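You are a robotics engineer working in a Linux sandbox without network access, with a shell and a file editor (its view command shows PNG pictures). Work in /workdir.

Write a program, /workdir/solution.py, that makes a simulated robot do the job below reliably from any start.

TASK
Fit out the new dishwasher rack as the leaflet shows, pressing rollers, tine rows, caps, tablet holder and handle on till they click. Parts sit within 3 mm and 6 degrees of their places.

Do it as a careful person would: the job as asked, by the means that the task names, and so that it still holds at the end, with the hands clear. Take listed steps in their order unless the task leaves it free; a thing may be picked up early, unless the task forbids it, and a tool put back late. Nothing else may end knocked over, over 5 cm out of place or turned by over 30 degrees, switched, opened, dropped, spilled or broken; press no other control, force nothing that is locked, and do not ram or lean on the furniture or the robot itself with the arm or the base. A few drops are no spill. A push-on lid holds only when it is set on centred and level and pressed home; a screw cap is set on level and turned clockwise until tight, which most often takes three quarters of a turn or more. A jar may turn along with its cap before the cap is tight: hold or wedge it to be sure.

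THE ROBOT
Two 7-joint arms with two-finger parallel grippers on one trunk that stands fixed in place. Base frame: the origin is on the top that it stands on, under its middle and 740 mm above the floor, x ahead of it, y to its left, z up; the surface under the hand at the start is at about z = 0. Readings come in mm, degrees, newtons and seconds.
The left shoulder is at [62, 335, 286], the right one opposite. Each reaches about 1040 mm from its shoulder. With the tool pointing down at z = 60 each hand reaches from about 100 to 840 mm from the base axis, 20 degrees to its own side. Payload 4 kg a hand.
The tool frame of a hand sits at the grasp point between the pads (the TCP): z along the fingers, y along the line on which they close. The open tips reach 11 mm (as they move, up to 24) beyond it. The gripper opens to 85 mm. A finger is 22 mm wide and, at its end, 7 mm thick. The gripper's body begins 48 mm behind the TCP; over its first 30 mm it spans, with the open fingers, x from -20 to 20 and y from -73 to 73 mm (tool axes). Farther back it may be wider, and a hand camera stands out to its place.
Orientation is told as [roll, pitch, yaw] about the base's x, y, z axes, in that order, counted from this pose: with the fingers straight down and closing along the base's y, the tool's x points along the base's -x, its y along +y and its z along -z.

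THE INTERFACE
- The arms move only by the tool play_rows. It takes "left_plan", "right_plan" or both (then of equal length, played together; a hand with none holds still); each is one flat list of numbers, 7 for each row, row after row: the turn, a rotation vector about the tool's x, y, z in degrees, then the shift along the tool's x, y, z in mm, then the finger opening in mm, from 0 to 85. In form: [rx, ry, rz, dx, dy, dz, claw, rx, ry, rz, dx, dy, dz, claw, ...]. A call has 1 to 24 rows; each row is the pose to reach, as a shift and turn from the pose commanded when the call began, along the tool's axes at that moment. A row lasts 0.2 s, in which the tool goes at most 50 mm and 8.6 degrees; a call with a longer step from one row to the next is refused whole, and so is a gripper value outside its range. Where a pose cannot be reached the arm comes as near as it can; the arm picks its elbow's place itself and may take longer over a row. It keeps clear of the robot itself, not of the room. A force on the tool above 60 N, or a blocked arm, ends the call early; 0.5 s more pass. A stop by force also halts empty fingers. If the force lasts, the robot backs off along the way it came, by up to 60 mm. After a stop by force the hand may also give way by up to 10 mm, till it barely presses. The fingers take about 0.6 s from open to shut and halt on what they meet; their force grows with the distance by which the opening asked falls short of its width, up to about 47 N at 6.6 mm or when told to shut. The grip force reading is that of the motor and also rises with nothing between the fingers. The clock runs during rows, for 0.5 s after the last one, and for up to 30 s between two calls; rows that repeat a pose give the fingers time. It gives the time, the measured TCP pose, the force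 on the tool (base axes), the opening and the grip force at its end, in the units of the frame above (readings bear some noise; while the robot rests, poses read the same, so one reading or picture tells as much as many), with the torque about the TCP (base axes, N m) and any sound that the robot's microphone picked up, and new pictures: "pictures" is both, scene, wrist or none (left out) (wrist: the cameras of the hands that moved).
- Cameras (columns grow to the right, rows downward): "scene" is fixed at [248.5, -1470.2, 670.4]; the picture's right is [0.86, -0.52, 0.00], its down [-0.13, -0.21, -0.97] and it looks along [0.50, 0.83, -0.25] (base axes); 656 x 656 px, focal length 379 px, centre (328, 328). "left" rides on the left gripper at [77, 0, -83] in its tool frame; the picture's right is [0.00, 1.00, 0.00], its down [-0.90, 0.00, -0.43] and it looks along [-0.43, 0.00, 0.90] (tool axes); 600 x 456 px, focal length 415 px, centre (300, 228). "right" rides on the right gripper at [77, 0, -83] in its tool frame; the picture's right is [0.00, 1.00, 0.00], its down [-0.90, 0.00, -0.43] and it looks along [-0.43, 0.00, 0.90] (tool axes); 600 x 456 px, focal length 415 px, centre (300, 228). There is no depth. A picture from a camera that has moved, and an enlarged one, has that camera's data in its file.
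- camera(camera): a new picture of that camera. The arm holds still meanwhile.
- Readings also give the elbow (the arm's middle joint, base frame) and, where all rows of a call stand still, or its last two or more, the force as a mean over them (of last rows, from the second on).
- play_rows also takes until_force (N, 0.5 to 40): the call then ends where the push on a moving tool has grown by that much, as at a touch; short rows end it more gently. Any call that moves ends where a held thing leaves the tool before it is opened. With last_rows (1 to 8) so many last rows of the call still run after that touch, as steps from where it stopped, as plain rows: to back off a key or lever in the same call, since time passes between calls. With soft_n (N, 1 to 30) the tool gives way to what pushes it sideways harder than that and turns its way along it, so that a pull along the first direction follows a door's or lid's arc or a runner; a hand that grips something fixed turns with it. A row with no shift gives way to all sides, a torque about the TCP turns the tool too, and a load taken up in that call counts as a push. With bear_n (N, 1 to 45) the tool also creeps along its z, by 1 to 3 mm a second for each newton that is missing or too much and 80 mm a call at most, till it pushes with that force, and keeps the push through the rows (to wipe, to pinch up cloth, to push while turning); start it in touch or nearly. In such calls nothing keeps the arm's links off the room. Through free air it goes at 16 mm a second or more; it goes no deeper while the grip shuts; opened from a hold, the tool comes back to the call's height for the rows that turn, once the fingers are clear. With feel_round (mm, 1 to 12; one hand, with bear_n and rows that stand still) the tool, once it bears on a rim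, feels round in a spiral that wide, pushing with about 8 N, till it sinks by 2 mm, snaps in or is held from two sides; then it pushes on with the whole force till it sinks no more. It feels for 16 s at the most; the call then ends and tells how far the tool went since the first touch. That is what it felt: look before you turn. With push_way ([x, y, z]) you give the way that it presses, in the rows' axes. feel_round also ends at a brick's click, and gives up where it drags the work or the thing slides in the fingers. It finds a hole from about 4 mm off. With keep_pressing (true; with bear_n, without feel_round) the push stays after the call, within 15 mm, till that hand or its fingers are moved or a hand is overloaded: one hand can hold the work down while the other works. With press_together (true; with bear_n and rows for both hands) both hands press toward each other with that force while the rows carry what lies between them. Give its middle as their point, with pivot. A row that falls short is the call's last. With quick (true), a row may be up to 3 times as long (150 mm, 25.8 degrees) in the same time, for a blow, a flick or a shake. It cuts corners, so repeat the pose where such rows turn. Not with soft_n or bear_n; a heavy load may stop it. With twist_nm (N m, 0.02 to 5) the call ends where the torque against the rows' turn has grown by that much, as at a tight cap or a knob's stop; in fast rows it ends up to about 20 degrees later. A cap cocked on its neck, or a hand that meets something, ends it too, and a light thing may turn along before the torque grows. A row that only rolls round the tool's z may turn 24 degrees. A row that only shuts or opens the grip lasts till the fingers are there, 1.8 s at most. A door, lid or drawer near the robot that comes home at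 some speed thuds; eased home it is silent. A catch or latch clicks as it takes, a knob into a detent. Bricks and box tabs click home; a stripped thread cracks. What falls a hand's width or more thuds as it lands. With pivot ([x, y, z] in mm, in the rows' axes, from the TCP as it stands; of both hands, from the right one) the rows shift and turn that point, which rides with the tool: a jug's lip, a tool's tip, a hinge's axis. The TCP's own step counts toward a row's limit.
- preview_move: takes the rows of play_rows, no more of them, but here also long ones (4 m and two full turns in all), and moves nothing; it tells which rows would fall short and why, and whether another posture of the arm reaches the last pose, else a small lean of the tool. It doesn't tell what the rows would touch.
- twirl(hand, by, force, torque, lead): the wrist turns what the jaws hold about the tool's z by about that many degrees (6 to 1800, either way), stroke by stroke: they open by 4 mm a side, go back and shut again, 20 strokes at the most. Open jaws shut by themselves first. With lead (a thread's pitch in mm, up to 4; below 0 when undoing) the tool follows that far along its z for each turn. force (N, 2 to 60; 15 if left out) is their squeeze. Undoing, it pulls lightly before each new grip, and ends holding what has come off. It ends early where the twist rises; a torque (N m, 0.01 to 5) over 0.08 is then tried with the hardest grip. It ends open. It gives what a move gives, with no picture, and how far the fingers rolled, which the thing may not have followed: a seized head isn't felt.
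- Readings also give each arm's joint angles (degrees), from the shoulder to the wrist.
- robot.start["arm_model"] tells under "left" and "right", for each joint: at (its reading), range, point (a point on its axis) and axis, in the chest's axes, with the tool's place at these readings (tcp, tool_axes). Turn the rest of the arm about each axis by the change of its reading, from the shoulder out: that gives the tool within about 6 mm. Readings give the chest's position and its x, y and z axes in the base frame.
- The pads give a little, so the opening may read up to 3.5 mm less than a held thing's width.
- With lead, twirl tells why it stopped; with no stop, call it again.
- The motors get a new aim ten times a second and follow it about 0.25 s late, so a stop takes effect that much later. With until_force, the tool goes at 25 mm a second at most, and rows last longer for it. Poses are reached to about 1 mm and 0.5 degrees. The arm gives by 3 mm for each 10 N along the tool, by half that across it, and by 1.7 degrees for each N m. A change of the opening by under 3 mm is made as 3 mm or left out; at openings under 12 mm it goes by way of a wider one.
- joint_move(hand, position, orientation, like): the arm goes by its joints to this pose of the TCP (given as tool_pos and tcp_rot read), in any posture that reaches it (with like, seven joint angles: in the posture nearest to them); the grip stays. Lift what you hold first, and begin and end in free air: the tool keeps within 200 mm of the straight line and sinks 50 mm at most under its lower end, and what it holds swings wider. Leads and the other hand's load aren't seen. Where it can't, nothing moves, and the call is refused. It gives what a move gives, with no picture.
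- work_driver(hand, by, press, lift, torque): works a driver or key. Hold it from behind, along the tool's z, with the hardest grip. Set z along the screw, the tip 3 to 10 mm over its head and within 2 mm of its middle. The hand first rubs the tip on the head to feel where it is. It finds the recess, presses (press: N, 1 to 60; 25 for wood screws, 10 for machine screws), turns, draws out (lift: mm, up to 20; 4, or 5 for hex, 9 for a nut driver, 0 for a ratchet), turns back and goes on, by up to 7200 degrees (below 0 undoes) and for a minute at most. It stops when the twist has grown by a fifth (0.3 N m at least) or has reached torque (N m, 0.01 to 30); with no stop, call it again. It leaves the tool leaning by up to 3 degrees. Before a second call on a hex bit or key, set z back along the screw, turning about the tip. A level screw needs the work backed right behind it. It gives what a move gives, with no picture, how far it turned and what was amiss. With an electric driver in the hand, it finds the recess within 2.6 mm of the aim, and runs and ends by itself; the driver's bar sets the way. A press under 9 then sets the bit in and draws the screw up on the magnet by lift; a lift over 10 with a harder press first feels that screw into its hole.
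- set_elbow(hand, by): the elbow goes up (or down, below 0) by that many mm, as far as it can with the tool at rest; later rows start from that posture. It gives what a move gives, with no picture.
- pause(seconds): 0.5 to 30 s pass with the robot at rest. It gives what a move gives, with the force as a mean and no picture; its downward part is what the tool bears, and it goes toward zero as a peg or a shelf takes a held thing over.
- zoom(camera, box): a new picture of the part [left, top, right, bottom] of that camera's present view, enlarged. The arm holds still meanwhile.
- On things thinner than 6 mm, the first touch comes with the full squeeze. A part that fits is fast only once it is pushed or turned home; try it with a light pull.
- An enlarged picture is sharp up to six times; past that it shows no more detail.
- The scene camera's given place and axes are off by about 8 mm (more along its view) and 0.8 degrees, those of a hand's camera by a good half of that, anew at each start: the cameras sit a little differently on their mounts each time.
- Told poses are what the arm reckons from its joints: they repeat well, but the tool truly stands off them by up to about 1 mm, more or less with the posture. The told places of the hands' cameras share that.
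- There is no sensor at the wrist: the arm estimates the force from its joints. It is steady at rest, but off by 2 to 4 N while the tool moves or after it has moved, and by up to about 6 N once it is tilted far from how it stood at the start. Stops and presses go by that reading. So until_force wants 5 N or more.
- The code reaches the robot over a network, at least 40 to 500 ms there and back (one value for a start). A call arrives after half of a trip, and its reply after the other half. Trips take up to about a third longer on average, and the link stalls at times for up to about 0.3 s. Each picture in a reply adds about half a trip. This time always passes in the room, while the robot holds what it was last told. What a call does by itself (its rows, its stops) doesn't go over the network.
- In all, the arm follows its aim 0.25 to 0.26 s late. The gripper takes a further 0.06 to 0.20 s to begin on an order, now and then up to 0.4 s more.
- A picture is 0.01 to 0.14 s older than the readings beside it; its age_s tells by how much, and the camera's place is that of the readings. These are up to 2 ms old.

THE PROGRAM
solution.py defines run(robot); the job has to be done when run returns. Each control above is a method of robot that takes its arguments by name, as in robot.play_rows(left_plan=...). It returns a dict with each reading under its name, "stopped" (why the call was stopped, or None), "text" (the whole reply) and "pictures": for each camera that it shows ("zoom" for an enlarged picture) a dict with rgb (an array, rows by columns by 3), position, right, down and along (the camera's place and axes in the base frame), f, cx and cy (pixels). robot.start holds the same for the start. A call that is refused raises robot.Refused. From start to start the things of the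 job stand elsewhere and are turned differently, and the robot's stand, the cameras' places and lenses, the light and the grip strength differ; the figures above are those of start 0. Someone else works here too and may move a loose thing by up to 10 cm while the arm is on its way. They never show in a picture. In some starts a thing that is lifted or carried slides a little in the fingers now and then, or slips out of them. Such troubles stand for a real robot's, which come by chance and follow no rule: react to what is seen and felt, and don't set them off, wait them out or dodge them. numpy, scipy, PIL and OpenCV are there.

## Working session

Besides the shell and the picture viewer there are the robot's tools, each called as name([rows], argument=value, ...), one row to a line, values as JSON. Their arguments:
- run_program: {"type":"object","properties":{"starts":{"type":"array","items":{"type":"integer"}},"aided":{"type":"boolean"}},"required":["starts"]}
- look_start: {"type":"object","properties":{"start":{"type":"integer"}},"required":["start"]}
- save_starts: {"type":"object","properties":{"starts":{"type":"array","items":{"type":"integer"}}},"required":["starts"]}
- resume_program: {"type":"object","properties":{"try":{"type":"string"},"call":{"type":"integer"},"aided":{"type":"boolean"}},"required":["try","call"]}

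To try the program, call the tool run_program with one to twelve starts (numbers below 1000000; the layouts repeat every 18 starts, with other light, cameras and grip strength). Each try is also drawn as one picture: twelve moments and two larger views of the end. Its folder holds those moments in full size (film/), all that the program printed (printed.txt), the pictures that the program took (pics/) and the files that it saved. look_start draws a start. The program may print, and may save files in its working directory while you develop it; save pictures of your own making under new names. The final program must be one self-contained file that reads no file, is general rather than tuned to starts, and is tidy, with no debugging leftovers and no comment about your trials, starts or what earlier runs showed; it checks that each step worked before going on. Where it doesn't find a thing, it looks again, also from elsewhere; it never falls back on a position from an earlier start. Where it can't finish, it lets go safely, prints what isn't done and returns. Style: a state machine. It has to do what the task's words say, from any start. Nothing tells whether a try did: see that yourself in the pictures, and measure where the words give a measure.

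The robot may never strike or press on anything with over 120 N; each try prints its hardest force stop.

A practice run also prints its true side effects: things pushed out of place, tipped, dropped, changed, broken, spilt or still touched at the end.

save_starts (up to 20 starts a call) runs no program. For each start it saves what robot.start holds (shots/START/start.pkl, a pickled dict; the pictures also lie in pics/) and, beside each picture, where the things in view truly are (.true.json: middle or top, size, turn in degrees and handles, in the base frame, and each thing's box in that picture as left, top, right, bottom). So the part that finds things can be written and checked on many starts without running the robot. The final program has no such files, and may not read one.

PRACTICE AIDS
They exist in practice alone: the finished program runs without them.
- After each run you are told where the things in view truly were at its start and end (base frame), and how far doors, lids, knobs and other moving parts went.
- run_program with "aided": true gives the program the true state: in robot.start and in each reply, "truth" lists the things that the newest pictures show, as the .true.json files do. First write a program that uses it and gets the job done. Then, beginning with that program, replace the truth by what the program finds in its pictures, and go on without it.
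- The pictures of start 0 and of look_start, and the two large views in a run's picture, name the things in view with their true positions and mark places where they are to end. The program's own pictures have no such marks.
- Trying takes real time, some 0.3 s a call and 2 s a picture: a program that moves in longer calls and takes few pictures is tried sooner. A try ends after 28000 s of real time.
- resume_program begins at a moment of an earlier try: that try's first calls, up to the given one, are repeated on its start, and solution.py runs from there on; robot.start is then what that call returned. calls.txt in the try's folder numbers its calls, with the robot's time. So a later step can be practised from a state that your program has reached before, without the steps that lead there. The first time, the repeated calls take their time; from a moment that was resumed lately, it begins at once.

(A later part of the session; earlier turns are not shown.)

```bash
cd /workdir; cat src/30_vision.py src/35_finding.py src/38_kinds.py
```

```text
# ---------------------------------------------------------------- seeing

def ramp(v, low, high):
    return np.clip((v - low) / (high - low), 0, 1)


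# For each colour: the ranges of log(red / green), log(green / blue) and brightness, each with soft ends.
ANY = (-999, -998, 998, 999)
COLOURS = {
    "grey": ((-0.14, -0.07, 0.06, 0.11), (-0.25, -0.15, 0.03, 0.10), (30, 60, 998, 999)),
    "white": ((-0.13, -0.06, 0.06, 0.10), (-0.12, -0.05, 0.07, 0.13), (70, 125, 998, 999)),
    "black": ((-0.14, -0.08, 0.08, 0.13), (-0.28, -0.19, 0.07, 0.11), (-2, -1, 90, 170)),
    "red": ((0.30, 0.55, 9, 10), (-0.3, -0.15, 0.20, 0.32), ANY),
    "orange": ((0.22, 0.36, 0.95, 1.1), (0.18, 0.30, 9, 10), ANY),
    "yellow": ((-0.15, -0.03, 0.24, 0.34), (0.32, 0.48, 9, 10), ANY),
    "teal": ((-9, -8, -0.40, -0.27), (-0.2, -0.08, 0.12, 0.2), ANY),
    "blue": (ANY, (-9, -8, -0.28, -0.14), ANY),
    "green": ((-0.42, -0.32, -0.06, 0.0), (0.02, 0.08, 0.3, 0.4), ANY),
    "wood": ((0.02, 0.06, 0.32, 0.40), (0.06, 0.10, 0.42, 0.50), (60, 90, 998, 999)),
}
WOOD = np.array([172.0, 147.0, 118.0])


def likeness(rgb, colour):
    """From 0 to 1, how well each pixel suits a colour. Black may take on a tint from its surroundings."""
    red, green, blue = np.moveaxis(np.log(np.maximum(rgb, 0) + (40 if colour == "black" else 8)), -1, 0)
    suits = 1.0
    for value, (a, b, c, d) in zip((red - green, green - blue, rgb.mean(-1)), COLOURS[colour]):
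        suits = suits * np.minimum(ramp(value, a, b), ramp(value, d, c))
    return suits


def on_bench(points):
    local = (points @ BENCH_AXES)[..., :2]
    return ((local > BENCH_LOW) & (local < BENCH_HIGH)).all(-1)


def silhouette(hulls, size):
    """A picture, from 0 to 1, of convex pieces that are given by their pixels."""
    canvas = np.zeros((size[1], size[0]), np.uint8)
    for hull in np.round(np.clip(hulls, -2e4, 2e4) * 16).astype(np.int32):
        cv2.fillConvexPoly(canvas, cv2.convexHull(hull), 1, cv2.LINE_8, 4)
    return canvas.astype(np.float32)


def match_outline(evidence, stencil, blur):
    """At each place, how well the evidence fills the stencil and ends at its border: 1 is best."""
    kernel = stencil - cv2.GaussianBlur(stencil, (0, 0), blur)
    return cv2.matchTemplate(evidence, kernel / (kernel * stencil).sum(), cv2.TM_CCORR)


def hidden_from(eye, points, things):
    """Which points lie behind any of the things, each of which is a shape and its pose."""
    hidden, rays, grow = np.zeros(len(points), bool), unit(points - eye), 0.8
    for shape, place in things:
        back, middle = inverse(place), apply(place, shape.middle) - eye
        near = ~hidden & (np.linalg.norm(np.cross(rays, middle), axis=1) < shape.reach + grow)
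        if near.any():
            hidden[near] = shape.entries(apply(back, eye), apply(back, points[near]), -grow).min(0) < 1
    return hidden


def disc(radius):
    return cv2.getStructuringElement(cv2.MORPH_ELLIPSE, (2 * round(radius) + 1,) * 2)


class Camera:
    """The hand camera: its pose in the tool frame as told and as measured, its lens's scale and its colour cast."""

    def __init__(self, mount):
        self.told, self.mount = mount, mount
        self.lens, self.cast = 1.0, np.ones(3, np.float32)

    def balance(self, views):
        """Takes the colour cast from the bench's wood."""
        pixels = np.vstack([view.rgb[::4, ::4].reshape(-1, 3) for view in views])
        cast = np.median(pixels[likeness(pixels, "wood") > 0.5], 0) / WOOD
        self.cast = (cast / cast.mean()).astype(np.float32)


def picture_pose(picture):
    axes = np.column_stack([picture["right"], picture["down"], picture["along"]])
    return pose(picture["position"], Rotation.from_matrix(axes).as_matrix())


class View:
    """One picture, with the pose of the tool that it was taken from, and the fingers and their load in front."""

    def __init__(self, picture, camera, gap, held=None):
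        self.camera = camera
        self.told = self.tool = picture_pose(picture) @ inverse(camera.told)
        self.rgb = cv2.GaussianBlur(picture["rgb"].astype(np.float32), (0, 0), 0.7)
        self.focal, self.centre = picture["f"], np.array([picture["cx"], picture["cy"]]) - 0.5
        self.size = np.array(self.rgb.shape[1::-1])
        self.foreground = [Body("fingers", finger_shape(round(gap)), np.eye(4), in_hand=True)] + ([held] if held else [])

    @property
    def f(self):
        return self.focal * self.camera.lens

    def eye(self):
        return self.tool @ self.camera.mount

    def place(self, body):
        return self.tool @ body.pose if body.in_hand else body.pose

    def project(self, points):
        local = apply(inverse(self.eye()), points)
        depth = np.maximum(local[..., 2], 1.0)
        return local[..., :2] / depth[..., None] * self.f + self.centre, depth

    def inside(self, pixels, border=2):
        return ((pixels > border) & (pixels < self.size - 1 - border)).all(-1)

    def rays(self, pixels):
        flat = (np.asarray(pixels, float) - self.centre) / self.f
        return np.concatenate([flat, np.ones_like(flat[..., :1])], -1) @ self.eye()[:3, :3].T

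    def on_level(self, pixels, height):
        """Where the rays through these pixels meet a level plane."""
        rays, origin = self.rays(pixels), self.eye()[:3, 3]
        return origin + rays * ((height - origin[2]) / np.minimum(rays[..., 2:], -1e-3))

    def colours(self, pixels):
        """The colours, freed of the cast, at a 2-d array of pixels."""
        found = cv2.remap(self.rgb, pixels.astype(np.float32), None, cv2.INTER_LINEAR, borderMode=cv2.BORDER_REPLICATE)
        return found / self.camera.cast

    def suits(self, colour):
        return likeness(self.rgb / self.camera.cast, colour).astype(np.float32)

    def covered(self, bodies, grow=0.0):
        """The pixels that the bodies take up, and those within so many pixels of them."""
        hulls = [self.project(apply(self.place(body), body.shape.corners)) for body in bodies]
        mask = silhouette([h for pixels, depth in hulls for h in pixels[depth.max(1) > 1]] or np.zeros((0, 1, 2)), self.size)
        return cv2.dilate(mask, disc(grow)) > 0

    def hidden(self, points, bodies):
        return hidden_from(self.eye()[:3, 3], points, [(body.shape, self.place(body)) for body in bodies])

    def shows(self, body, others):
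        """The share of a body that lies in the picture with nothing before it."""
        points = apply(self.place(body), body.shape.skin[::max(1, len(body.shape.skin) // 60)])
        others = [other for other in [*others, *self.foreground] if other is not body]
        return (self.inside(self.project(points)[0]) & ~self.hidden(points, others)).mean()

    def unevenness(self, body, mark, others):
        """How uneven the light is within a mark on a body, or None if the view does not show the mark."""
        centre, normal, radius, _ = mark
        place, ticks = self.place(body), np.linspace(-1, 1, 13)
        grid = np.array([(a, b, 1) for a in ticks for b in ticks if a * a + b * b < 1.1])
        points = apply(place, centre + radius * grid[:, :2] @ frame_along(normal)[:, :2].T)
        pixels = self.project(points)[0]
        clear = self.inside(pixels) & ~self.hidden(points, [*others, *self.foreground])
        if clear.mean() < 0.7 or unit(self.eye()[:3, 3] - apply(place, centre)) @ place[:3, :3] @ normal < 0.3:
            return None
        light = self.colours(pixels[None, clear]).sum(-1)[0]
        return (light - grid[clear] @ np.linalg.lstsq(grid[clear], light, rcond=None)[0]).std() / (light.mean() + 30)


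def right_way_round(body, views, others):
    """Above zero as far as the views show holes where a body has them, and closed faces where it has those."""
    found = {True: [], False: []}
    for view, mark in itertools.product(views, body.shape.marks):
        value = view.unevenness(body, mark, others)
        found[mark[3]] += [] if value is None else [value]
    holes, faces = (np.mean(found[is_hole] or [0.08]) for is_hole in (True, False))
    return float(np.clip(holes - faces, -0.2, 0.2))


class Body:
    """A shape at a pose, in the base frame or in the hand. A fit holds it near its anchor, by its spread."""

    def __init__(self, kind, shape, where, spread=None, in_hand=False):
        self.kind, self.shape, self.in_hand = kind, shape, in_hand
        self.support, self.is_sure, self.setbacks, self.seat, self.is_turned = 0.0, False, 0, None, False
        self.expect(where, spread)

    def expect(self, where, spread):
        self.pose = self.anchor = where
        self.spread = None if spread is None else np.r_[spread[:3], np.radians(spread[3:])]

    def middle(self):
        return apply(self.pose, self.shape.middle)

    def skin(self):
        return apply(self.pose, self.shape.skin)

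    def distance(self, points):
        return self.shape.distance(apply(inverse(self.pose), points))


class Outline:
    """The edge points of a body that a view shows, and the picture's edges on the lines across them."""

    def __init__(self, view, body, others, reach):
        self.view, self.body, shape, place = view, body, body.shape, view.place(body)
        eye = apply(inverse(place), view.eye()[:3, 3])
        local, out, rim, crease = shape.edge_points(eye)
        ray = unit(local - eye)
        dotted = np.isin(shape.piece, shape.dots)
        shown = (rim | crease) & (np.abs((ray * shape.tangent).sum(1)) < 0.95) & ~(dotted & ((ray * shape.face_a).sum(1) > -0.3))
        index = np.flatnonzero(shown & view.inside(view.project(apply(place, local))[0], 4))
        entries = shape.entries(eye, local[index], 0.15)
        entries[shape.piece[index], np.arange(len(index))] = np.inf
        index = index[entries.min(0) > 1]
        index = index[~view.hidden(apply(place, local[index]), [b for b in others if b is not body])]
        self.index, self.points = index, apply(place, local[index])
        beside = local[index] + (0.6 + 0.45 * shape.radius[index] * (shape.side[index] == 0))[:, None] * out[index]
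        self.dotted = dotted[index]
        self.outer = rim[index] & np.isinf(shape.entries(eye, beside).min(0)) | self.dotted
        self.pixels, depth = view.project(self.points)
        self.scale = view.f / depth
        along, outward = (view.project(apply(place, local[index] + 0.1 * v[index]))[0] - self.pixels
                          for v in (shape.tangent, out))
        self.normal = unit(along[:, ::-1] * [1, -1])
        self.normal *= np.where((self.normal * outward).sum(1) < 0, -1, 1)[:, None]
        self.pull = (self.normal @ view.eye()[:3, :2].T
                     - ((self.pixels - view.centre) * self.normal).sum(1)[:, None] / view.f * view.eye()[:3, 2])
        self.pull *= self.scale[:, None]
        if len(index):
            self.search(reach)

    def search(self, reach):
        """Finds the likeliest edges on each line: their offsets in pixels and their weights."""
        half = int(min(reach * np.median(self.scale), 90)) + 6
        line = self.pixels[:, None] + np.arange(-half, half + 1)[:, None] * self.normal[:, None]
        aside = 1.3 * self.normal[:, None, ::-1] * [1, -1]
        colour = sum(self.view.colours(line + k * aside) for k in (-1, 0, 1)) / 3
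        level = np.sqrt(colour + 6)
        slope = np.zeros(colour.shape[:2])
        slope[:, 1:-1] = np.linalg.norm(level[:, 2:] - level[:, :-2], axis=2)
        own = np.where(self.dotted[:, None], ramp(colour.mean(2), 55, 110), likeness(colour, self.body.shape.colour))
        inner, beyond = np.maximum(np.roll(own, 2, 1), np.roll(own, 3, 1)), np.roll(own, -2, 1)
        fitting = np.where(self.outer[:, None], (0.15 + 0.85 * inner) * (1 - 0.65 * beyond), 0.02 + 0.5 * inner * beyond)
        before, after = np.roll(slope, 1, 1), np.roll(slope, -1, 1)
        weight = slope ** 2 / (slope ** 2 + 0.3) * fitting * (slope >= before) * (slope > after)
        weight[:, :2] = weight[:, -2:] = 0
        weight *= self.view.inside(line, 1)
        offset = np.arange(-half, half + 1) + 0.5 * (after - before) / np.maximum(2 * slope - before - after, 1e-3)
        best = np.argsort(-weight, 1)[:, :5]
        self.offset, self.weight = np.take_along_axis(offset, best, 1), np.take_along_axis(weight, best, 1)

    def motion(self, centre, axes=np.eye(3)):
        """How far each point moves along its line for a step about this centre, along these axes."""
        return np.hstack([self.pull @ axes, np.cross(self.points - centre, self.pull) @ axes])

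    def match(self, moved, width):
        """For points moved by so many pixels: the offset of the edge that each is drawn to, and how firmly."""
        width = np.maximum(width * self.scale, 0.8)
        share = self.weight * np.exp(-0.5 * ((self.offset - moved[:, None]) / width[:, None]) ** 2)
        total = share.sum(1)
        return (share * self.offset).sum(1) / (total + 1e-9), total / (total + 0.15) / np.maximum(width, 0.2 * self.scale) ** 2, total

    def backing(self, moved):
        """For each point of the outer outline, from 0 to 1, how plainly an edge lies there."""
        options = [np.minimum(self.match(moved + swell, 0.35)[2][self.outer] / 0.4, 1) for swell in (-0.5, 0, 0.5)]
        return max(options, key=np.sum)


def fit(views, bodies, others=(), reaches=(3.0, 1.2, 0.6), calibrate=False):
    """Moves the bodies till their outlines lie on the pictures' edges, and notes the support that each has.

    Blur may swell or shrink a whole outline a little, which the fit allows for. With calibrate, the camera's
    mount and lens and the small errors of the arm at each view are found along with the bodies.
    """
    camera = views[0].camera
    mount, size = 6 * len(bodies), 6 * len(bodies) + (7 + 6 * len(views) if calibrate else 0)
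    for reach in reaches:
        lines = []
        for v, view in enumerate(views):
            for b, body in enumerate(bodies):
                line = Outline(view, body, [*bodies, *others, *view.foreground], reach)
                if len(line.index) < 6:
                    continue
                rows, eye = np.zeros((len(line.index), size)), view.eye()
                axes = view.tool[:3, :3] if body.in_hand else np.eye(3)
                rows[:, 6 * b:6 * b + 6] = line.motion(view.place(body)[:3, 3], axes)
                if calibrate:
                    rows[:, mount:mount + 6] = -line.motion(eye[:3, 3], view.tool[:3, :3])
                    rows[:, mount + 6 * v + 6:mount + 6 * v + 12] = -line.motion(view.tool[:3, 3])
                    rows[:, -1] = ((line.pixels - view.centre) * line.normal).sum(1)
                lines.append((line, rows))
        priors = [(difference(body.anchor, body.pose), body.spread) for body in bodies]
        if calibrate:
            priors.append((difference(camera.told, camera.mount), MOUNT_SPREAD))
            priors += [(difference(view.told, view.tool), ARM_SPREAD) for view in views]
            priors.append(([1 - camera.lens], [LENS_SPREAD]))
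        home, firmness = np.concatenate([p[0] for p in priors]), np.concatenate([p[1] for p in priors]) ** -2.0
        step = np.zeros(size)
        for width in reach * np.array([0.6, 0.6, 0.45, 0.45, 0.3, 0.3, 0.2, 0.2]):
            normal, right = np.diag(firmness), firmness * home
            for line, rows in lines:
                target, firm, _ = line.match(rows @ step, width)
                firm = firm * min(1.0, 120 / len(firm))
                swell = firm * line.outer / math.sqrt((firm * line.outer).sum() + SWELL_SPREAD ** -2)
                normal = normal + rows.T @ (rows * firm[:, None]) - np.outer(swell @ rows, swell @ rows)
                right = right + rows.T @ (firm * target) - (swell @ rows) * (swell @ target)
            step = np.linalg.solve(normal, right)
        for b, body in enumerate(bodies):
            body.pose = nudged(body.pose, step[6 * b:6 * b + 6])
            found = [line.backing(rows @ step) for line, rows in lines if line.body is body]
            found = np.concatenate(found + [np.zeros(3)])
            body.support, body.seen = float(found.mean()), len(found) - 3
        if calibrate:
            camera.mount, camera.lens = nudged(camera.mount, step[mount:mount + 6]), camera.lens + step[-1]
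            for v, view in enumerate(views):
                view.tool = nudged(view.tool, step[mount + 6 * v + 6:mount + 6 * v + 12])


LENS_SPREAD, SWELL_SPREAD = 0.01, 0.4
MOUNT_SPREAD = np.r_[4.0, 4.0, 7.0, np.radians([0.6, 0.6, 0.6])]
ARM_SPREAD = np.r_[0.4, 0.4, 0.4, np.radians([0.06, 0.06, 0.06])]


# ---------------------------------------------------------------- finding the large things

MAP_CELL = 2.5
STANDING = np.array([20, 20, 0.4, 0.15, 0.15, 8])


def standing(where):
    """The nearest pose that stands flat on the bench."""
    return pose(where[:3, 3] * [1, 1, 0], turn(Z, heading(where[:3, 0])))


def bench_map(views, colour, height):
    """How well each spot of the bench, as the views show it at this height, suits a colour."""
    ticks = [np.arange(low - 250, high + 250, MAP_CELL) for low, high in zip(BENCH_LOW, BENCH_HIGH)]
    spots = np.stack([*np.meshgrid(*ticks), np.full((len(ticks[1]), len(ticks[0])), height)], -1) @ BENCH_AXES.T
    total, count = 0.0, 0.3
    for view in views:
        pixels = view.project(spots)[0].astype(np.float32)
        clear = (~view.covered(view.foreground, 4)).astype(np.float32)
        total = total + cv2.remap(view.suits(colour) * clear, pixels, None, cv2.INTER_LINEAR)
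        count = count + cv2.remap(clear, pixels, None, cv2.INTER_LINEAR)
    return (total / count).astype(np.float32), spots


def likely_places(views, colour, height, footprint, yaws, blur, most):
    """The poses on the bench at which a footprint, given as convex pieces, matches the views best."""
    evidence, spots = bench_map(views, colour, height)
    half = int((np.linalg.norm(footprint[..., :2], axis=-1).max() + 3 * blur) / MAP_CELL)
    evidence = cv2.copyMakeBorder(evidence, *[half] * 4, cv2.BORDER_CONSTANT)
    peaks = []
    for yaw in yaws:
        stencil = silhouette((footprint @ turn(Z, yaw).T)[..., :2] / MAP_CELL + half, (2 * half + 1,) * 2)
        score = match_outline(evidence, stencil, blur / MAP_CELL) * on_bench(spots)
        for _ in range(2):
            _, best, _, (column, row) = cv2.minMaxLoc(score)
            peaks.append((best, pose(spots[row, column] * [1, 1, 0], BENCH_AXES @ turn(Z, yaw))))
            cv2.circle(score, (column, row), half, 0, -1)
    places = []
    for _, where in sorted(peaks, key=lambda peak: -peak[0]):
        if len(places) < most and all(apart(where, other) > (80, 0) or apart(where, other)[1] > 30 for other in places):
            places.append(where)
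    return places


def fitted(name, shape, places, views, others=(), reaches=(10, 4, 1.5)):
    """A body at each of these places after a fit, the best supported first."""
    bodies = [Body(name, shape, where, STANDING) for where in places]
    for body in bodies:
        fit(views, [body], others, reaches)
    return sorted(bodies, key=lambda body: -body.support)


def find_rack(views, others=()):
    low = RACK.corners[RACK.corners[..., 2].max(1) < 21]
    places = likely_places(views, "grey", 8.0, low, range(0, 360, 4), 9.0, 4)
    return fitted("rack", RACK, places, views, others, (6, 3, 1.5))[0]


def find_trays(views):
    places = likely_places(views, "green", 10.0, TRAY.corners, range(-90, 90, 3), 15.0, 4)
    trays = []
    for tray in fitted("tray", TRAY, places, views):
        if tray.support > 0.5 and all(apart(tray.pose, other.pose)[0] > 200 for other in trays):
            trays.append(tray)
    return trays


def find_leaflet(views):
    places = likely_places(views, "white", 15.0, LEAFLET.corners * [1.05, 1, 1], range(-30, 31, 3), 20.0, 2)
    return fitted("leaflet", LEAFLET, places, views, (), (30, 12, 4))[0]


# ---------------------------------------------------------------- the parts

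UPRIGHT, UPSIDE_DOWN = np.eye(3), turn(X, 180)
Y_UP, X_UP = turn(X, 90), turn(Y, -90)
LEAST_PLAY = 2.0


class Hold:
    """A way to take a part: the line on which the pads close, the width there, and the patch that they can touch.

    The patch is a box round the middle; a side of zero makes it a line, as on a cylinder.
    """

    def __init__(self, axis, width, middle, patch, cost=0.0):
        self.axis, self.width, self.middle, self.cost = unit(axis), width, np.array(middle, float), cost
        ticks = [spaced(-size / 2, size / 2, 1.0) for size in patch]
        self.patch = self.middle + np.stack(np.meshgrid(*ticks), -1).reshape(-1, 3)
        self.is_line = np.count_nonzero(patch) == 1
        self.gap, self.shut = int(min(round(width + 2 * LEAST_PLAY), OPEN)), round(width - 2)

    def grips(self, shape):
        """The tool's poses, in the part's frame, that hold it well, and their costs."""
        across = frame_along(self.axis)[:, 0]
        far = np.linalg.norm(self.patch - self.middle, axis=1).max()
        tip, step = finger_tip(self.shut), max(1.5, far / 8)
        tools = []
        for angle in np.arange(0, 360, 7.5):
            z = turn(self.axis, angle) @ across
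            axes = np.column_stack([np.cross(self.axis, z), self.axis, z])
            tools += [pose(self.middle + axes @ (aside, 0, depth - tip), axes)
                      for depth in np.arange(16, -far, -step) for aside in (-8, -5, -2.5, 0, 2.5, 5, 8)]
        tools = np.array(tools)
        patch = (self.patch - tools[:, None, :3, 3]) @ tools[:, :3, :3]
        held = (np.abs(patch[..., 0]) < PAD_WIDTH / 2 - 0.5) & (patch[..., 2] < tip - 0.5) & (patch[..., 2] > tip - PAD_LENGTH)
        span = held.sum(1) if self.is_line else np.sqrt(held.sum(1))
        centre = (patch * held[..., None]).sum(1) / np.maximum(held.sum(1), 1)[:, None]
        middle = ((self.middle - tools[:, None, :3, 3]) @ tools[:, :3, :3])[:, 0]
        cost = (self.cost + np.interp(span, (4, 6, 12), (8, 2.1, 0)) + 0.06 * np.abs(centre[:, 0])
                + 0.04 * np.abs(middle[:, 0]) + 0.3 * np.maximum(centre[:, 2] - tip + 5, 0))
        tools, cost = tools[span >= 4], cost[span >= 4]
        points = np.vstack([finger_points(self.gap)[0], PALM_POINTS])
        points = points[points[:, 2] > -55]
        inner = (np.abs(points[:, 1]) < self.gap / 2 + 0.1) & (points[:, 2] > finger_tip(self.gap) - PAD_LENGTH - 0.1)
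        room = np.zeros((len(tools), 2))
        for k in range(0, len(tools), 100):
            distance = shape.room(placed(tools[k:k + 100], points), 2.0)
            room[k:k + 100] = np.column_stack([distance[:, inner].min(1), distance[:, ~inner].min(1)])
        fits = (room[:, 0] > (self.gap - self.width) / 2 - 0.4) & (room[:, 1] > -0.1)
        tools, cost = tools[fits], (cost + 0.6 * (2 - room[:, 1]))[fits]
        return np.vstack([tools, tools @ pose(rotation=turn(Z, 180))]), np.tile(cost, 2)


class Kind:
    """A kind of part: its shape, the ways in which it rests and is held, and its seats on the rack or on its host.

    Its rests are listed by how many quarter turns they are from upright. Its seat begins to guide it
    at the height lead above home, and topples tells how unlikely it is to be found upside down.
    One that clicks has a crown: the height at which the fingertips can press on it, and their gap for that.
    """

    def __init__(self, name, shape, rests, holds, seats, lead, crown=None, is_round=False, topples=0.15, host=None):
        self.name, self.shape, self.holds, self.host = name, shape, holds, host
        self.lead, self.crown, self.is_round, self.topples = lead, crown, is_round, topples
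        self.rests = [pose((0, 0, -(shape.skin @ r[2]).min()), r) for r in rests]
        self.seats = [pose(seat) for seat in seats]
        self.spins = np.array([pose(rotation=turn(Z, a)) for a in range(0, 360, 15 if is_round else 180)])
        self.area = min(silhouette(apply(rest, shape.corners)[..., :2] + 100, (200, 200)).sum() for rest in self.rests)

    def grips(self):
        """All its grips: the tool's poses, the costs, and the number of each one's hold."""
        found = [hold.grips(self.shape) for hold in self.holds]
        return (*(np.concatenate(column) for column in zip(*found)),
                np.concatenate([np.full(len(f[0]), k) for k, f in enumerate(found)]))

    def same_turn(self, a, b):
        """The angle between two of its poses, less what its symmetry allows."""
        if self.is_round:
            return angle_between(a[:3, 2], b[:3, 2])
        return min(apart(a @ spin, b)[1] for spin in self.spins)

    def is_at(self, where, seat):
        return norm(apply(where, self.shape.middle) - apply(seat, self.shape.middle)) < 2.9 and self.same_turn(where, seat) < 5.5

    def end_for_end(self, where):
        return where @ pose(2 * self.shape.middle[2] * Z, UPSIDE_DOWN)

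    def resting(self, rest, yaw, spot):
        """Its pose at rest, with its middle above a spot on a level surface."""
        where = pose(rotation=turn(Z, yaw)) @ rest
        return shifted(where, spot - apply(where, self.shape.middle) * [1, 1, 0])

    def nearest_rest(self, where):
        """The number of the rest that a pose comes nearest to, and that pose levelled to it."""
        options = []
        for number, rest in enumerate(self.rests):
            for spin in self.spins:
                up = where[:3, :3] @ spin[:3, :3] @ rest[2, :3]
                options.append((angle_between(up, Z), number, turn_onto(up, Z) @ where[:3, :3] @ spin[:3, :3]))
        _, number, rotation = min(options, key=lambda option: option[0])
        return number, pose(apply(where, self.shape.middle) - rotation @ self.shape.middle, rotation)

    def yaws(self, rest, step):
        """The turns about the vertical that look different in this way of resting."""
        if abs(rest[2, 2]) < 0.9:
            return np.arange(0, 360, step)
        return [0] if self.is_round else np.arange(0, 180, step)


ROLLER = Kind(
    "roller clip", roller_shape(), [UPRIGHT, X_UP, UPSIDE_DOWN],
    [Hold(X, 17, (0, 0, 20), (0, 0, 22)), Hold(Y, 68, (0, 0, 12), (12, 0, 0)), Hold(Y, 17, (0, 0, 27), (0, 0, 8), 1)]
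    + [Hold(turn(X, angle) @ Z, 24, (0, 22, 12), (12, 0, 0), 1) for angle in (-30, 0, 30)],
    [np.subtract(peg, 7 * Z) for peg in ROLLER_PEGS], 10, (33, 0))
ROW = Kind(
    "tine row", row_shape(), [UPRIGHT, Y_UP],
    [Hold(Y, 12, (0, 0, 25), (24, 0, 18)), Hold(X, 56.5, (0, 0, 30), (0, 0, 30), 4),
     Hold(Z, 35.5, (0, 0, 17.75), (24, 10, 0))],
    ROW_PLACES, 9, (35.5, 0))
CAP = Kind(
    "prong cap", cap_shape(), [UPRIGHT, Y_UP, UPSIDE_DOWN],
    [Hold(X, 14, (0, 0, 9), (0, 0, 16)), Hold(Z, 19, (0, 0, 9.5), (9, 9, 0))],
    [np.subtract(top, 11 * Z) for top in PRONG_TOPS], 11, (19, 0), is_round=True, topples=0.0)
CUP = Kind(
    "tablet holder", cup_shape(), [UPRIGHT, Y_UP, UPSIDE_DOWN],
    [Hold(X, 38, (0, 0, 14), (0, 0, 26)), Hold(Z, 28, (0, 0, 14), (26, 26, 0), 1)],
    [CUP_PEG], 8, (27.7, 26), is_round=True)
BASKET = Kind(
    "cutlery holder", basket_shape(), [UPRIGHT, Y_UP, X_UP],
    [Hold(X, 56, (0, 0, 44), (0, 30, 34)), Hold(X, 56, (0, 34, 31), (0, 24, 30), 2), Hold(Z, 62, (18, 0, 31), (20, 30, 0), 2)],
    [POCKET], 8)
DIVIDER = Kind(
    "cutlery divider", divider_shape(), [UPRIGHT, X_UP @ turn(Z, 27.3), X_UP @ turn(Z, -27.3)],
    [Hold(turn(Z, angle) @ X, 16, (0, 0, 69), (0, 0, 22)) for angle in (0, 63, 90, 117)],
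    [3 * Z], 59, host=BASKET)
HANDLE = Kind(
    "handle", handle_shape(), [UPRIGHT, Y_UP, UPSIDE_DOWN],
    [Hold(Y, 12, (0, 0, 10), (24, 0, 18)), Hold(X, 85, (0, 0, 10), (0, 0, 19), 3), Hold(Z, 20, (0, 0, 10), (24, 10, 0))],
    [HANDLE_PLACE], 9, (20, 0))
LEAFLET_ORDER = [ROLLER, ROW, CAP, CUP, BASKET, DIVIDER, HANDLE]
```

```bash
cd /workdir; cat src/40_scene.py src/50_arm.py
```

```text
# ---------------------------------------------------------------- keeping track of the parts

LOOSE = np.array([6, 6, 3, 8, 8, 10])
AT_REST = np.array([3, 3, 0.2, 0.1, 0.1, 5])
NUDGED = np.array([3, 3, 0.5, 0.15, 0.15, 1.5])
PLAY = np.array([1, 1, 0.1, 0.05, 0.05, 0.7])
SURE, FAINT, GONE = 0.66, 0.45, 0.33


class Scene:
    """What is known of the bench: the large things, the loose parts and the parts that are fitted."""

    def __init__(self, rack, trays, leaflet):
        self.rack, self.trays = rack, trays
        self.tall = [Body("robot", ROBOT_FEET, np.eye(4))] + ([leaflet] if leaflet else [])
        self.loose, self.fitted = [], []

    def bodies(self, without=()):
        return [b for b in (self.rack, *self.trays, *self.tall, *self.loose, *self.fitted) if b not in without]

    def floor(self, spot):
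        """The height of the surface on which something at this spot would rest."""
        if (np.abs(apply(inverse(self.rack.pose), spot)[:2]) < (126, 100)).all():
            return 9.0
        inside = [(np.abs(apply(inverse(tray.pose), spot)[:2]) < TRAY_SIZE / 2).all() for tray in self.trays]
        return TRAY_FLOOR if any(inside) else 0.0

    def near(self, spot, reach):
        """The bodies that may hide something at this spot."""
        return [b for b in self.bodies(self.trays) if norm(b.middle() - spot) < b.shape.reach + reach + 80]

    def refit(self, part, views, reaches, without=None):
        others = [other for other in self.near(part.middle(), part.shape.reach) if other is not without]
        views = [view for view in views if view.inside(view.project(part.middle())[0], -60)]
        part.support = part.seen = 0
        if views:
            fit(views, [part], others, reaches)

    def guesses(self, kind, view, evidence, box):
        """The resting poses whose silhouettes match the evidence within a box of the picture best."""
        shape, centre = kind.shape, box[:2] + (box[2:] - 1) / 2
        spot = view.on_level(centre, shape.middle[2] * 0.7)
        cell = max(shape.reach / 45, 0.6) * view.f / view.project(spot)[1]
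        half = int(1.15 * shape.reach / max(shape.reach / 45, 0.6)) + 9
        size = np.ceil(box[2:] / cell / 2).astype(int) + half
        warp = np.column_stack([np.eye(2) / cell, size - centre / cell])
        patch = cv2.warpAffine(cv2.GaussianBlur(evidence, (0, 0), 0.4 * cell), warp, tuple(2 * size + 1))
        peaks = []
        for rest in kind.rests:
            for yaw in kind.yaws(rest, 7.5 if shape.reach > 40 else 12):
                where = kind.resting(rest, yaw, spot * [1, 1, 0])
                middle = apply(where, shape.middle)
                hulls = view.project(apply(where, shape.corners))[0] - view.project(middle)[0]
                stencil = silhouette(hulls / cell + half, (2 * half + 1,) * 2)
                _, best, _, at = cv2.minMaxLoc(match_outline(patch, stencil, 3.0))
                pixel = centre + (np.array(at) + half - size) * cell
                floor = self.floor(view.on_level(pixel, middle[2]))
                peaks.append((best, shifted(where, view.on_level(pixel, middle[2] + floor) - middle)))
        peaks.sort(key=lambda peak: -peak[0])
        chosen = []
        for score, where in peaks:
            alike = any(kind.same_turn(where, other) < 20 and apart(where, other)[0] < shape.reach / 2 for other in chosen)
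            if len(chosen) < 4 and not alike and score > max(0.25, 0.75 * peaks[0][0]):
                chosen.append(where)
        return chosen

    def guesses_round(self, part, views):
        """Resting poses for whatever of a part's colour the views show about its place."""
        poses = []
        for view in views:
            alike = [other for other in self.loose + self.fitted if other.kind is part.kind]
            evidence = np.where(view.covered(alike + view.foreground, 2), np.float32(0.25), view.suits(part.shape.colour))
            pixel, depth = view.project(part.middle())
            half = max(8, 0.45 * part.shape.reach) * view.f / depth
            poses += self.guesses(part.kind, view, evidence, np.r_[pixel - half, 2 * half, 2 * half])[:2]
        return poses

    def discover(self, kind, views):
        """Adds the parts of a kind that the views plainly show and that are not known yet; gives back doubtful finds."""
        doubtful = []
        for view in views:
            suits = view.suits(kind.shape.colour)
            rows, columns = np.mgrid[:view.size[1], :view.size[0]]
            spots = view.on_level(np.dstack([columns, rows]), 10.0)
            pixel_area = (view.project(spots)[1] / view.f) ** 2
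            known = [b for b in self.loose + self.fitted if b.kind is kind] + self.tall + view.foreground
            known += [self.rack] if kind is ROW else []
            blind = view.covered(known, 1.5 + view.f / 300) | ~on_bench(spots)
            tried = np.zeros_like(blind)
            for _ in range(14):
                solid = ((suits > 0.5) & ~blind & ~tried).astype(np.uint8)
                count, labels, boxes, _ = cv2.connectedComponentsWithStats(cv2.morphologyEx(solid, cv2.MORPH_CLOSE, np.ones((3, 3))))
                areas = np.bincount(labels.ravel(), pixel_area.ravel(), count) / kind.area
                areas[0] = 0
                areas[areas > 12] = 0
                if areas.max() < 0.3:
                    break
                blob = int(areas.argmax())
                evidence = np.where(blind, np.float32(0.25), suits)
                best = self.identify(kind, self.guesses(kind, view, evidence, boxes[blob, :4]), views)
                if best and best.support > SURE and not self.overlaps(best):
                    best.is_sure = True
                    self.loose.append(best)
                    blind |= view.covered([best], 1.5 + view.f / 300)
                else:
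                    doubtful += [best] if best and best.support > FAINT else []
                    tried |= labels == blob
        return doubtful

    def identify(self, kind, poses, views, hint=np.zeros(3)):
        """The part, fitted from one of these poses or turned end for end, that suits the views best.

        The hint is the direction in which its top is thought to point.
        """
        def tried(where):
            part = Body(kind, kind.shape, where, LOOSE)
            self.refit(part, views, (5, 2.5, 1.2))
            likely = 0.1 * hint @ part.pose[:3, 2] if hint.any() else -kind.topples * (part.pose[2, 2] < -0.7)
            return part.support + likely + right_way_round(part, views, self.near(part.middle(), 0)), part

        options = [tried(where) for where in poses]
        if not options:
            return None
        best = max(options, key=lambda option: option[0])
        return max(best, tried(kind.end_for_end(best[1].pose)), key=lambda option: option[0])[1]

    def level(self, part, views):
        """Refines a part's pose, and takes it to be at rest on the floor if the views bear that out."""
        part.expect(part.pose, LOOSE)
        self.refit(part, views, (1.2, 0.6))
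        level = part.kind.nearest_rest(part.pose)[1]
        sink = apply(level, part.shape.skin)[:, 2].min() - self.floor(part.middle())
        if part.kind.same_turn(level, part.pose) < 10 and abs(sink) < 2.5:
            rested = Body(part.kind, part.shape, shifted(level, -sink * Z), AT_REST)
            self.refit(rested, views, (1.2, 0.6), part)
            if rested.support > part.support - 0.04:
                part.pose, part.support = rested.pose, rested.support

    def overlaps(self, part):
        others = [other for other in self.near(part.middle(), 0) if other is not part]
        return any((other.distance(part.skin()) < -1.5).mean() > 0.1 for other in others)

    def missing(self, kind):
        return len(kind.seats) - sum(part.kind is kind for part in self.loose + self.fitted)

    def update(self, views, spared=None):
        """Refits the things that the views show, forgets parts that are gone, and looks for any that are missing."""
        showing = [view for view in views if view.shows(self.rack, self.tall) > 0.35]
        if showing:
            self.follow_rack(showing)
        for part in list(self.loose):
            showing = [view for view in views if view.shows(part, self.near(part.middle(), 0)) > 0.7]
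            if showing and part is not spared:
                part.expect(part.pose, LOOSE)
                self.refit(part, showing, (3, 1.2))
                if part.support < (GONE if part.is_sure else FAINT) or self.overlaps(part):
                    self.loose.remove(part)
                part.is_sure = part.support > (FAINT if part.is_sure else SURE)
        doubtful = [part for part in self.loose if not part.is_sure]
        self.loose = [part for part in self.loose if part.is_sure]
        for kind in LEAFLET_ORDER:
            doubtful += self.discover(kind, views) if self.missing(kind) > 0 else []
        for part in sorted(doubtful, key=lambda part: -part.support):
            if self.missing(part.kind) > 0 and not self.overlaps(part):
                self.loose.append(part)

    def follow_rack(self, views, reaches=(4, 1.5, 0.6), others=()):
        """Refits the rack, with the fitted parts on it, and tells whether it was found near its last place."""
        def tried(where, spread, reaches):
            rack = Body("rack", RACK, standing(where), spread)
            fit(views, [rack], [*self.tall, *self.loose, *self.fitted, *others], reaches)
            return rack

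        best = tried(self.rack.pose, NUDGED, reaches)
        if best.support < SURE:
            steps = itertools.product((-18, 0, 18), (-18, 0, 18), [0], [0], [0], np.radians([-5, 0, 5]))
            farther = max((tried(nudged(self.rack.pose, np.array(step)), STANDING, (10, 4)) for step in steps),
                          key=lambda rack: rack.support)
            farther = tried(farther.pose, NUDGED, (4, 1.5, 0.6))
            best = farther if farther.support > max(best.support + 0.1, 0.6) else best
        if best.support > FAINT:
            self.move_rack(best.pose)
        return best.support > FAINT

    def follow_part(self, part, views):
        """Refits a part that sits on the rack with some play."""
        part.expect(part.pose, PLAY)
        self.refit(part, views, (2, 0.6))
        if part.support > FAINT:
            part.seat = inverse(self.rack.pose) @ part.pose
        self.move_rack(self.rack.pose)

    def move_rack(self, where):
        self.rack.pose = where
        for part in self.fitted:
            part.pose = where @ part.seat


# ---------------------------------------------------------------- the arm

SHOULDER = np.array([60.0, 330.0, 285.7])
UPPER_ARM, FOREARM, HAND, REACH = 420.8, 314.4, 309.5, 726.0
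LINK_RADIUS, BULGE = 49.0, 28.0
POINTING_DOWN = np.diag([-1.0, 1.0, -1.0])
FLANGE = np.diag([-1.0, -1.0, 1.0])
CLICK, TOUCH = "snap", 7.0


def tool_at(joints):
    """The left tool's pose at these joint angles."""
    upper = turn(Z, -joints[0]) @ turn(Y, joints[1])
    fore = upper @ turn(Z, joints[2]) @ turn(Y, joints[3])
    hand = fore @ turn(Z, joints[4]) @ turn(Y, joints[5]) @ turn(Z, joints[6])
    return pose(SHOULDER + UPPER_ARM * upper[:, 2] + FOREARM * fore[:, 2] + HAND * hand[:, 2], hand @ FLANGE)


def wrist_at(tools):
    """Where the wrist is at the tool's poses, from the shoulder."""
    return tools[..., :3, 3] - HAND * tools[..., :3, 2] - SHOULDER


def within_reach(tool):
    """The pose, drawn level toward the shoulder as far as the arm needs that."""
    wrist = wrist_at(tool)
    most = math.sqrt(max(REACH ** 2 - wrist[2] ** 2, 0))
    return shifted(tool, wrist * [1, 1, 0] * min(most / max(norm(wrist[:2]), 1) - 1, 0))


def postures(tools, bodies=()):
    """For each of the tool's poses: the joint angles with the elbow up, and the arm's ease.

    That is how far the joints are from any limit, and the links from the leaflet if it is among the bodies.
    """
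    wrist = wrist_at(tools)
    span, azimuth = np.linalg.norm(wrist, axis=1), np.arctan2(wrist[:, 1], wrist[:, 0])
    elbow = np.arccos(np.clip((span ** 2 - UPPER_ARM ** 2 - FOREARM ** 2) / (2 * UPPER_ARM * FOREARM), -1, 1))
    lean = (np.arctan2(np.hypot(wrist[:, 0], wrist[:, 1]), wrist[:, 2])
            - np.arctan2(FOREARM * np.sin(elbow), UPPER_ARM + FOREARM * np.cos(elbow)))
    fore = Rotation.from_euler("ZY", np.column_stack([azimuth, lean + elbow])).as_matrix()
    hand = fore.transpose(0, 2, 1) @ tools[:, :3, :3] @ FLANGE
    sign = np.where(hand[:, 0, 2] < -0.1 * np.abs(hand[:, 1, 2]), -1, 1)
    joints = np.degrees(np.column_stack([
        -azimuth, lean, 0 * lean, elbow, np.arctan2(sign * hand[:, 1, 2], sign * hand[:, 0, 2]),
        sign * np.arccos(np.clip(hand[:, 2, 2], -1, 1)), np.arctan2(sign * hand[:, 2, 1], -sign * hand[:, 2, 0])]))
    ease = [REACH + 3 - span, (span - 262) / 2, 111 - np.abs(joints[:, 5]), 162 - np.abs(joints[:, 6]), 100 - np.abs(joints[:, 0])]
    middle = wrist - FOREARM * fore[:, :, 2]
    axis = [share * middle for share in np.geomspace(0.15, 1, 10)]
    axis += [point + BULGE * fore[:, :, 1] for point in axis]
    axis += [middle + share * (wrist - middle) + side * BULGE * fore[:, :, 1] for share in np.linspace(0, 1, 6) for side in (-1, 1)]
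    for leaflet in (body for body in bodies if body.shape is LEAFLET):
        ease += [leaflet.distance(SHOULDER + point) - LINK_RADIUS for point in axis]
    return joints, np.min(ease, axis=0)


def steps_between(start, end, step):
    distance, angle = apart(end, start)
    n = max(1, math.ceil(max(distance / step, angle / min(8.0, step / 3))))
    return [nudged(start, difference(end, start) * (k + 1) / n) for k in range(n)]


class Arm:
    """An arm's readings and moves. Each move is reckoned from where the tool is measured to be."""

    def __init__(self, robot, side):
        self.robot, self.side, self.gap, self.heard = robot, side, OPEN, ""
        self.read(robot.start)
        self.idle = self.force

    def read(self, reply):
        angles = Rotation.from_euler("xyz", reply[self.side + "_tcp_rot"], degrees=True)
        self.tool = pose(reply[self.side + "_tool_pos"], angles.as_matrix() @ POINTING_DOWN)
        self.force = np.array(reply[self.side + "_wrist_force"], float)
        self.joints = np.array(reply[self.side + "_joint angles"], float)
        self.width, self.squeeze = reply[self.side + "_finger_gap"], reply[self.side + "_grip_force"]
        self.stopped = reply.get("stopped")
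        self.heard += str(reply.get("heard") or "")

    def play(self, poses, **options):
        back, rows = inverse(self.tool), []
        for step in (back @ p for p in poses):
            rows += [*np.degrees(turn_vector(step[:3, :3])), *step[:3, 3], self.gap]
        self.read(self.robot.play_rows(**{self.side + "_plan": [float(v) for v in rows]}, **options))

    def move(self, *targets, step=45.0, **options):
        """Goes through the targets in straight lines, and tells whether it came to the last."""
        while True:
            rows = [(k, p) for k, target in enumerate(targets)
                    for p in steps_between(targets[k - 1] if k else self.tool, target, step)]
            rows.append(rows[-1])
            self.play([p for _, p in rows[:24]], **options)
            distance, angle = apart(self.tool, rows[:24][-1][1])
            if self.stopped or distance > 8 or angle > 3:
                return False
            if len(rows) <= 25:
                return True
            targets = targets[rows[24][0]:]

    def lift_elbow(self):
        """Turns the elbow back to the top if it has drifted aside, the sooner the lower it is."""
        for _ in range(2):
            if abs(self.joints[2]) > np.interp(self.joints[1], (40, 65), (45, 10)):
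                self.read(self.robot.set_elbow(hand=self.side, by=300.0))

    def settle(self, target):
        """Takes out what a move has left of the way to the target; so short a move tends to overshoot."""
        for _ in range(2):
            if max(apart(self.tool, target)) > 0.4:
                self.move(nudged(self.tool, 0.55 * difference(target, self.tool)), step=10.0)

    def shift(self, by, **options):
        return self.move(shifted(self.tool, by), **options)

    def grip(self, gap):
        self.gap = float(np.clip(gap, 0, OPEN))
        self.play([self.tool])

    def feel(self):
        """Bears down lightly and feels round till what the hand holds sinks in."""
        self.play([self.tool] * 2, bear_n=12.0, feel_round=4.0, push_way=(-self.tool[2, :3]).tolist())

    def touch(self, depth, step=1.5):
        """Goes straight down by this much at most, till the hand or its load touches."""
        self.idle = self.force
        self.shift(-depth * Z, step=step, until_force=TOUCH)

    def press(self, most, lowest):
        """After a touch, presses harder step by step and yields sideways, till a click or a limit; then lets up."""
        give = 0.15 * (Z + self.tool[2, 2] * self.tool[:3, 2])
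        for _ in range(14):
            load = self.force - self.idle
            if CLICK not in self.heard and load[2] < most and self.tool[2, 3] > lowest:
                self.shift(0.1 * load * [1, 1, 0] - np.clip(most + 1 - load[2], 3, 9) * give)
        for _ in range(2):
            load = self.force - self.idle
            if load[2] > 6:
                self.shift(0.1 * load * [1, 1, 0] + 1.2 * (load[2] - 2) * give)
```

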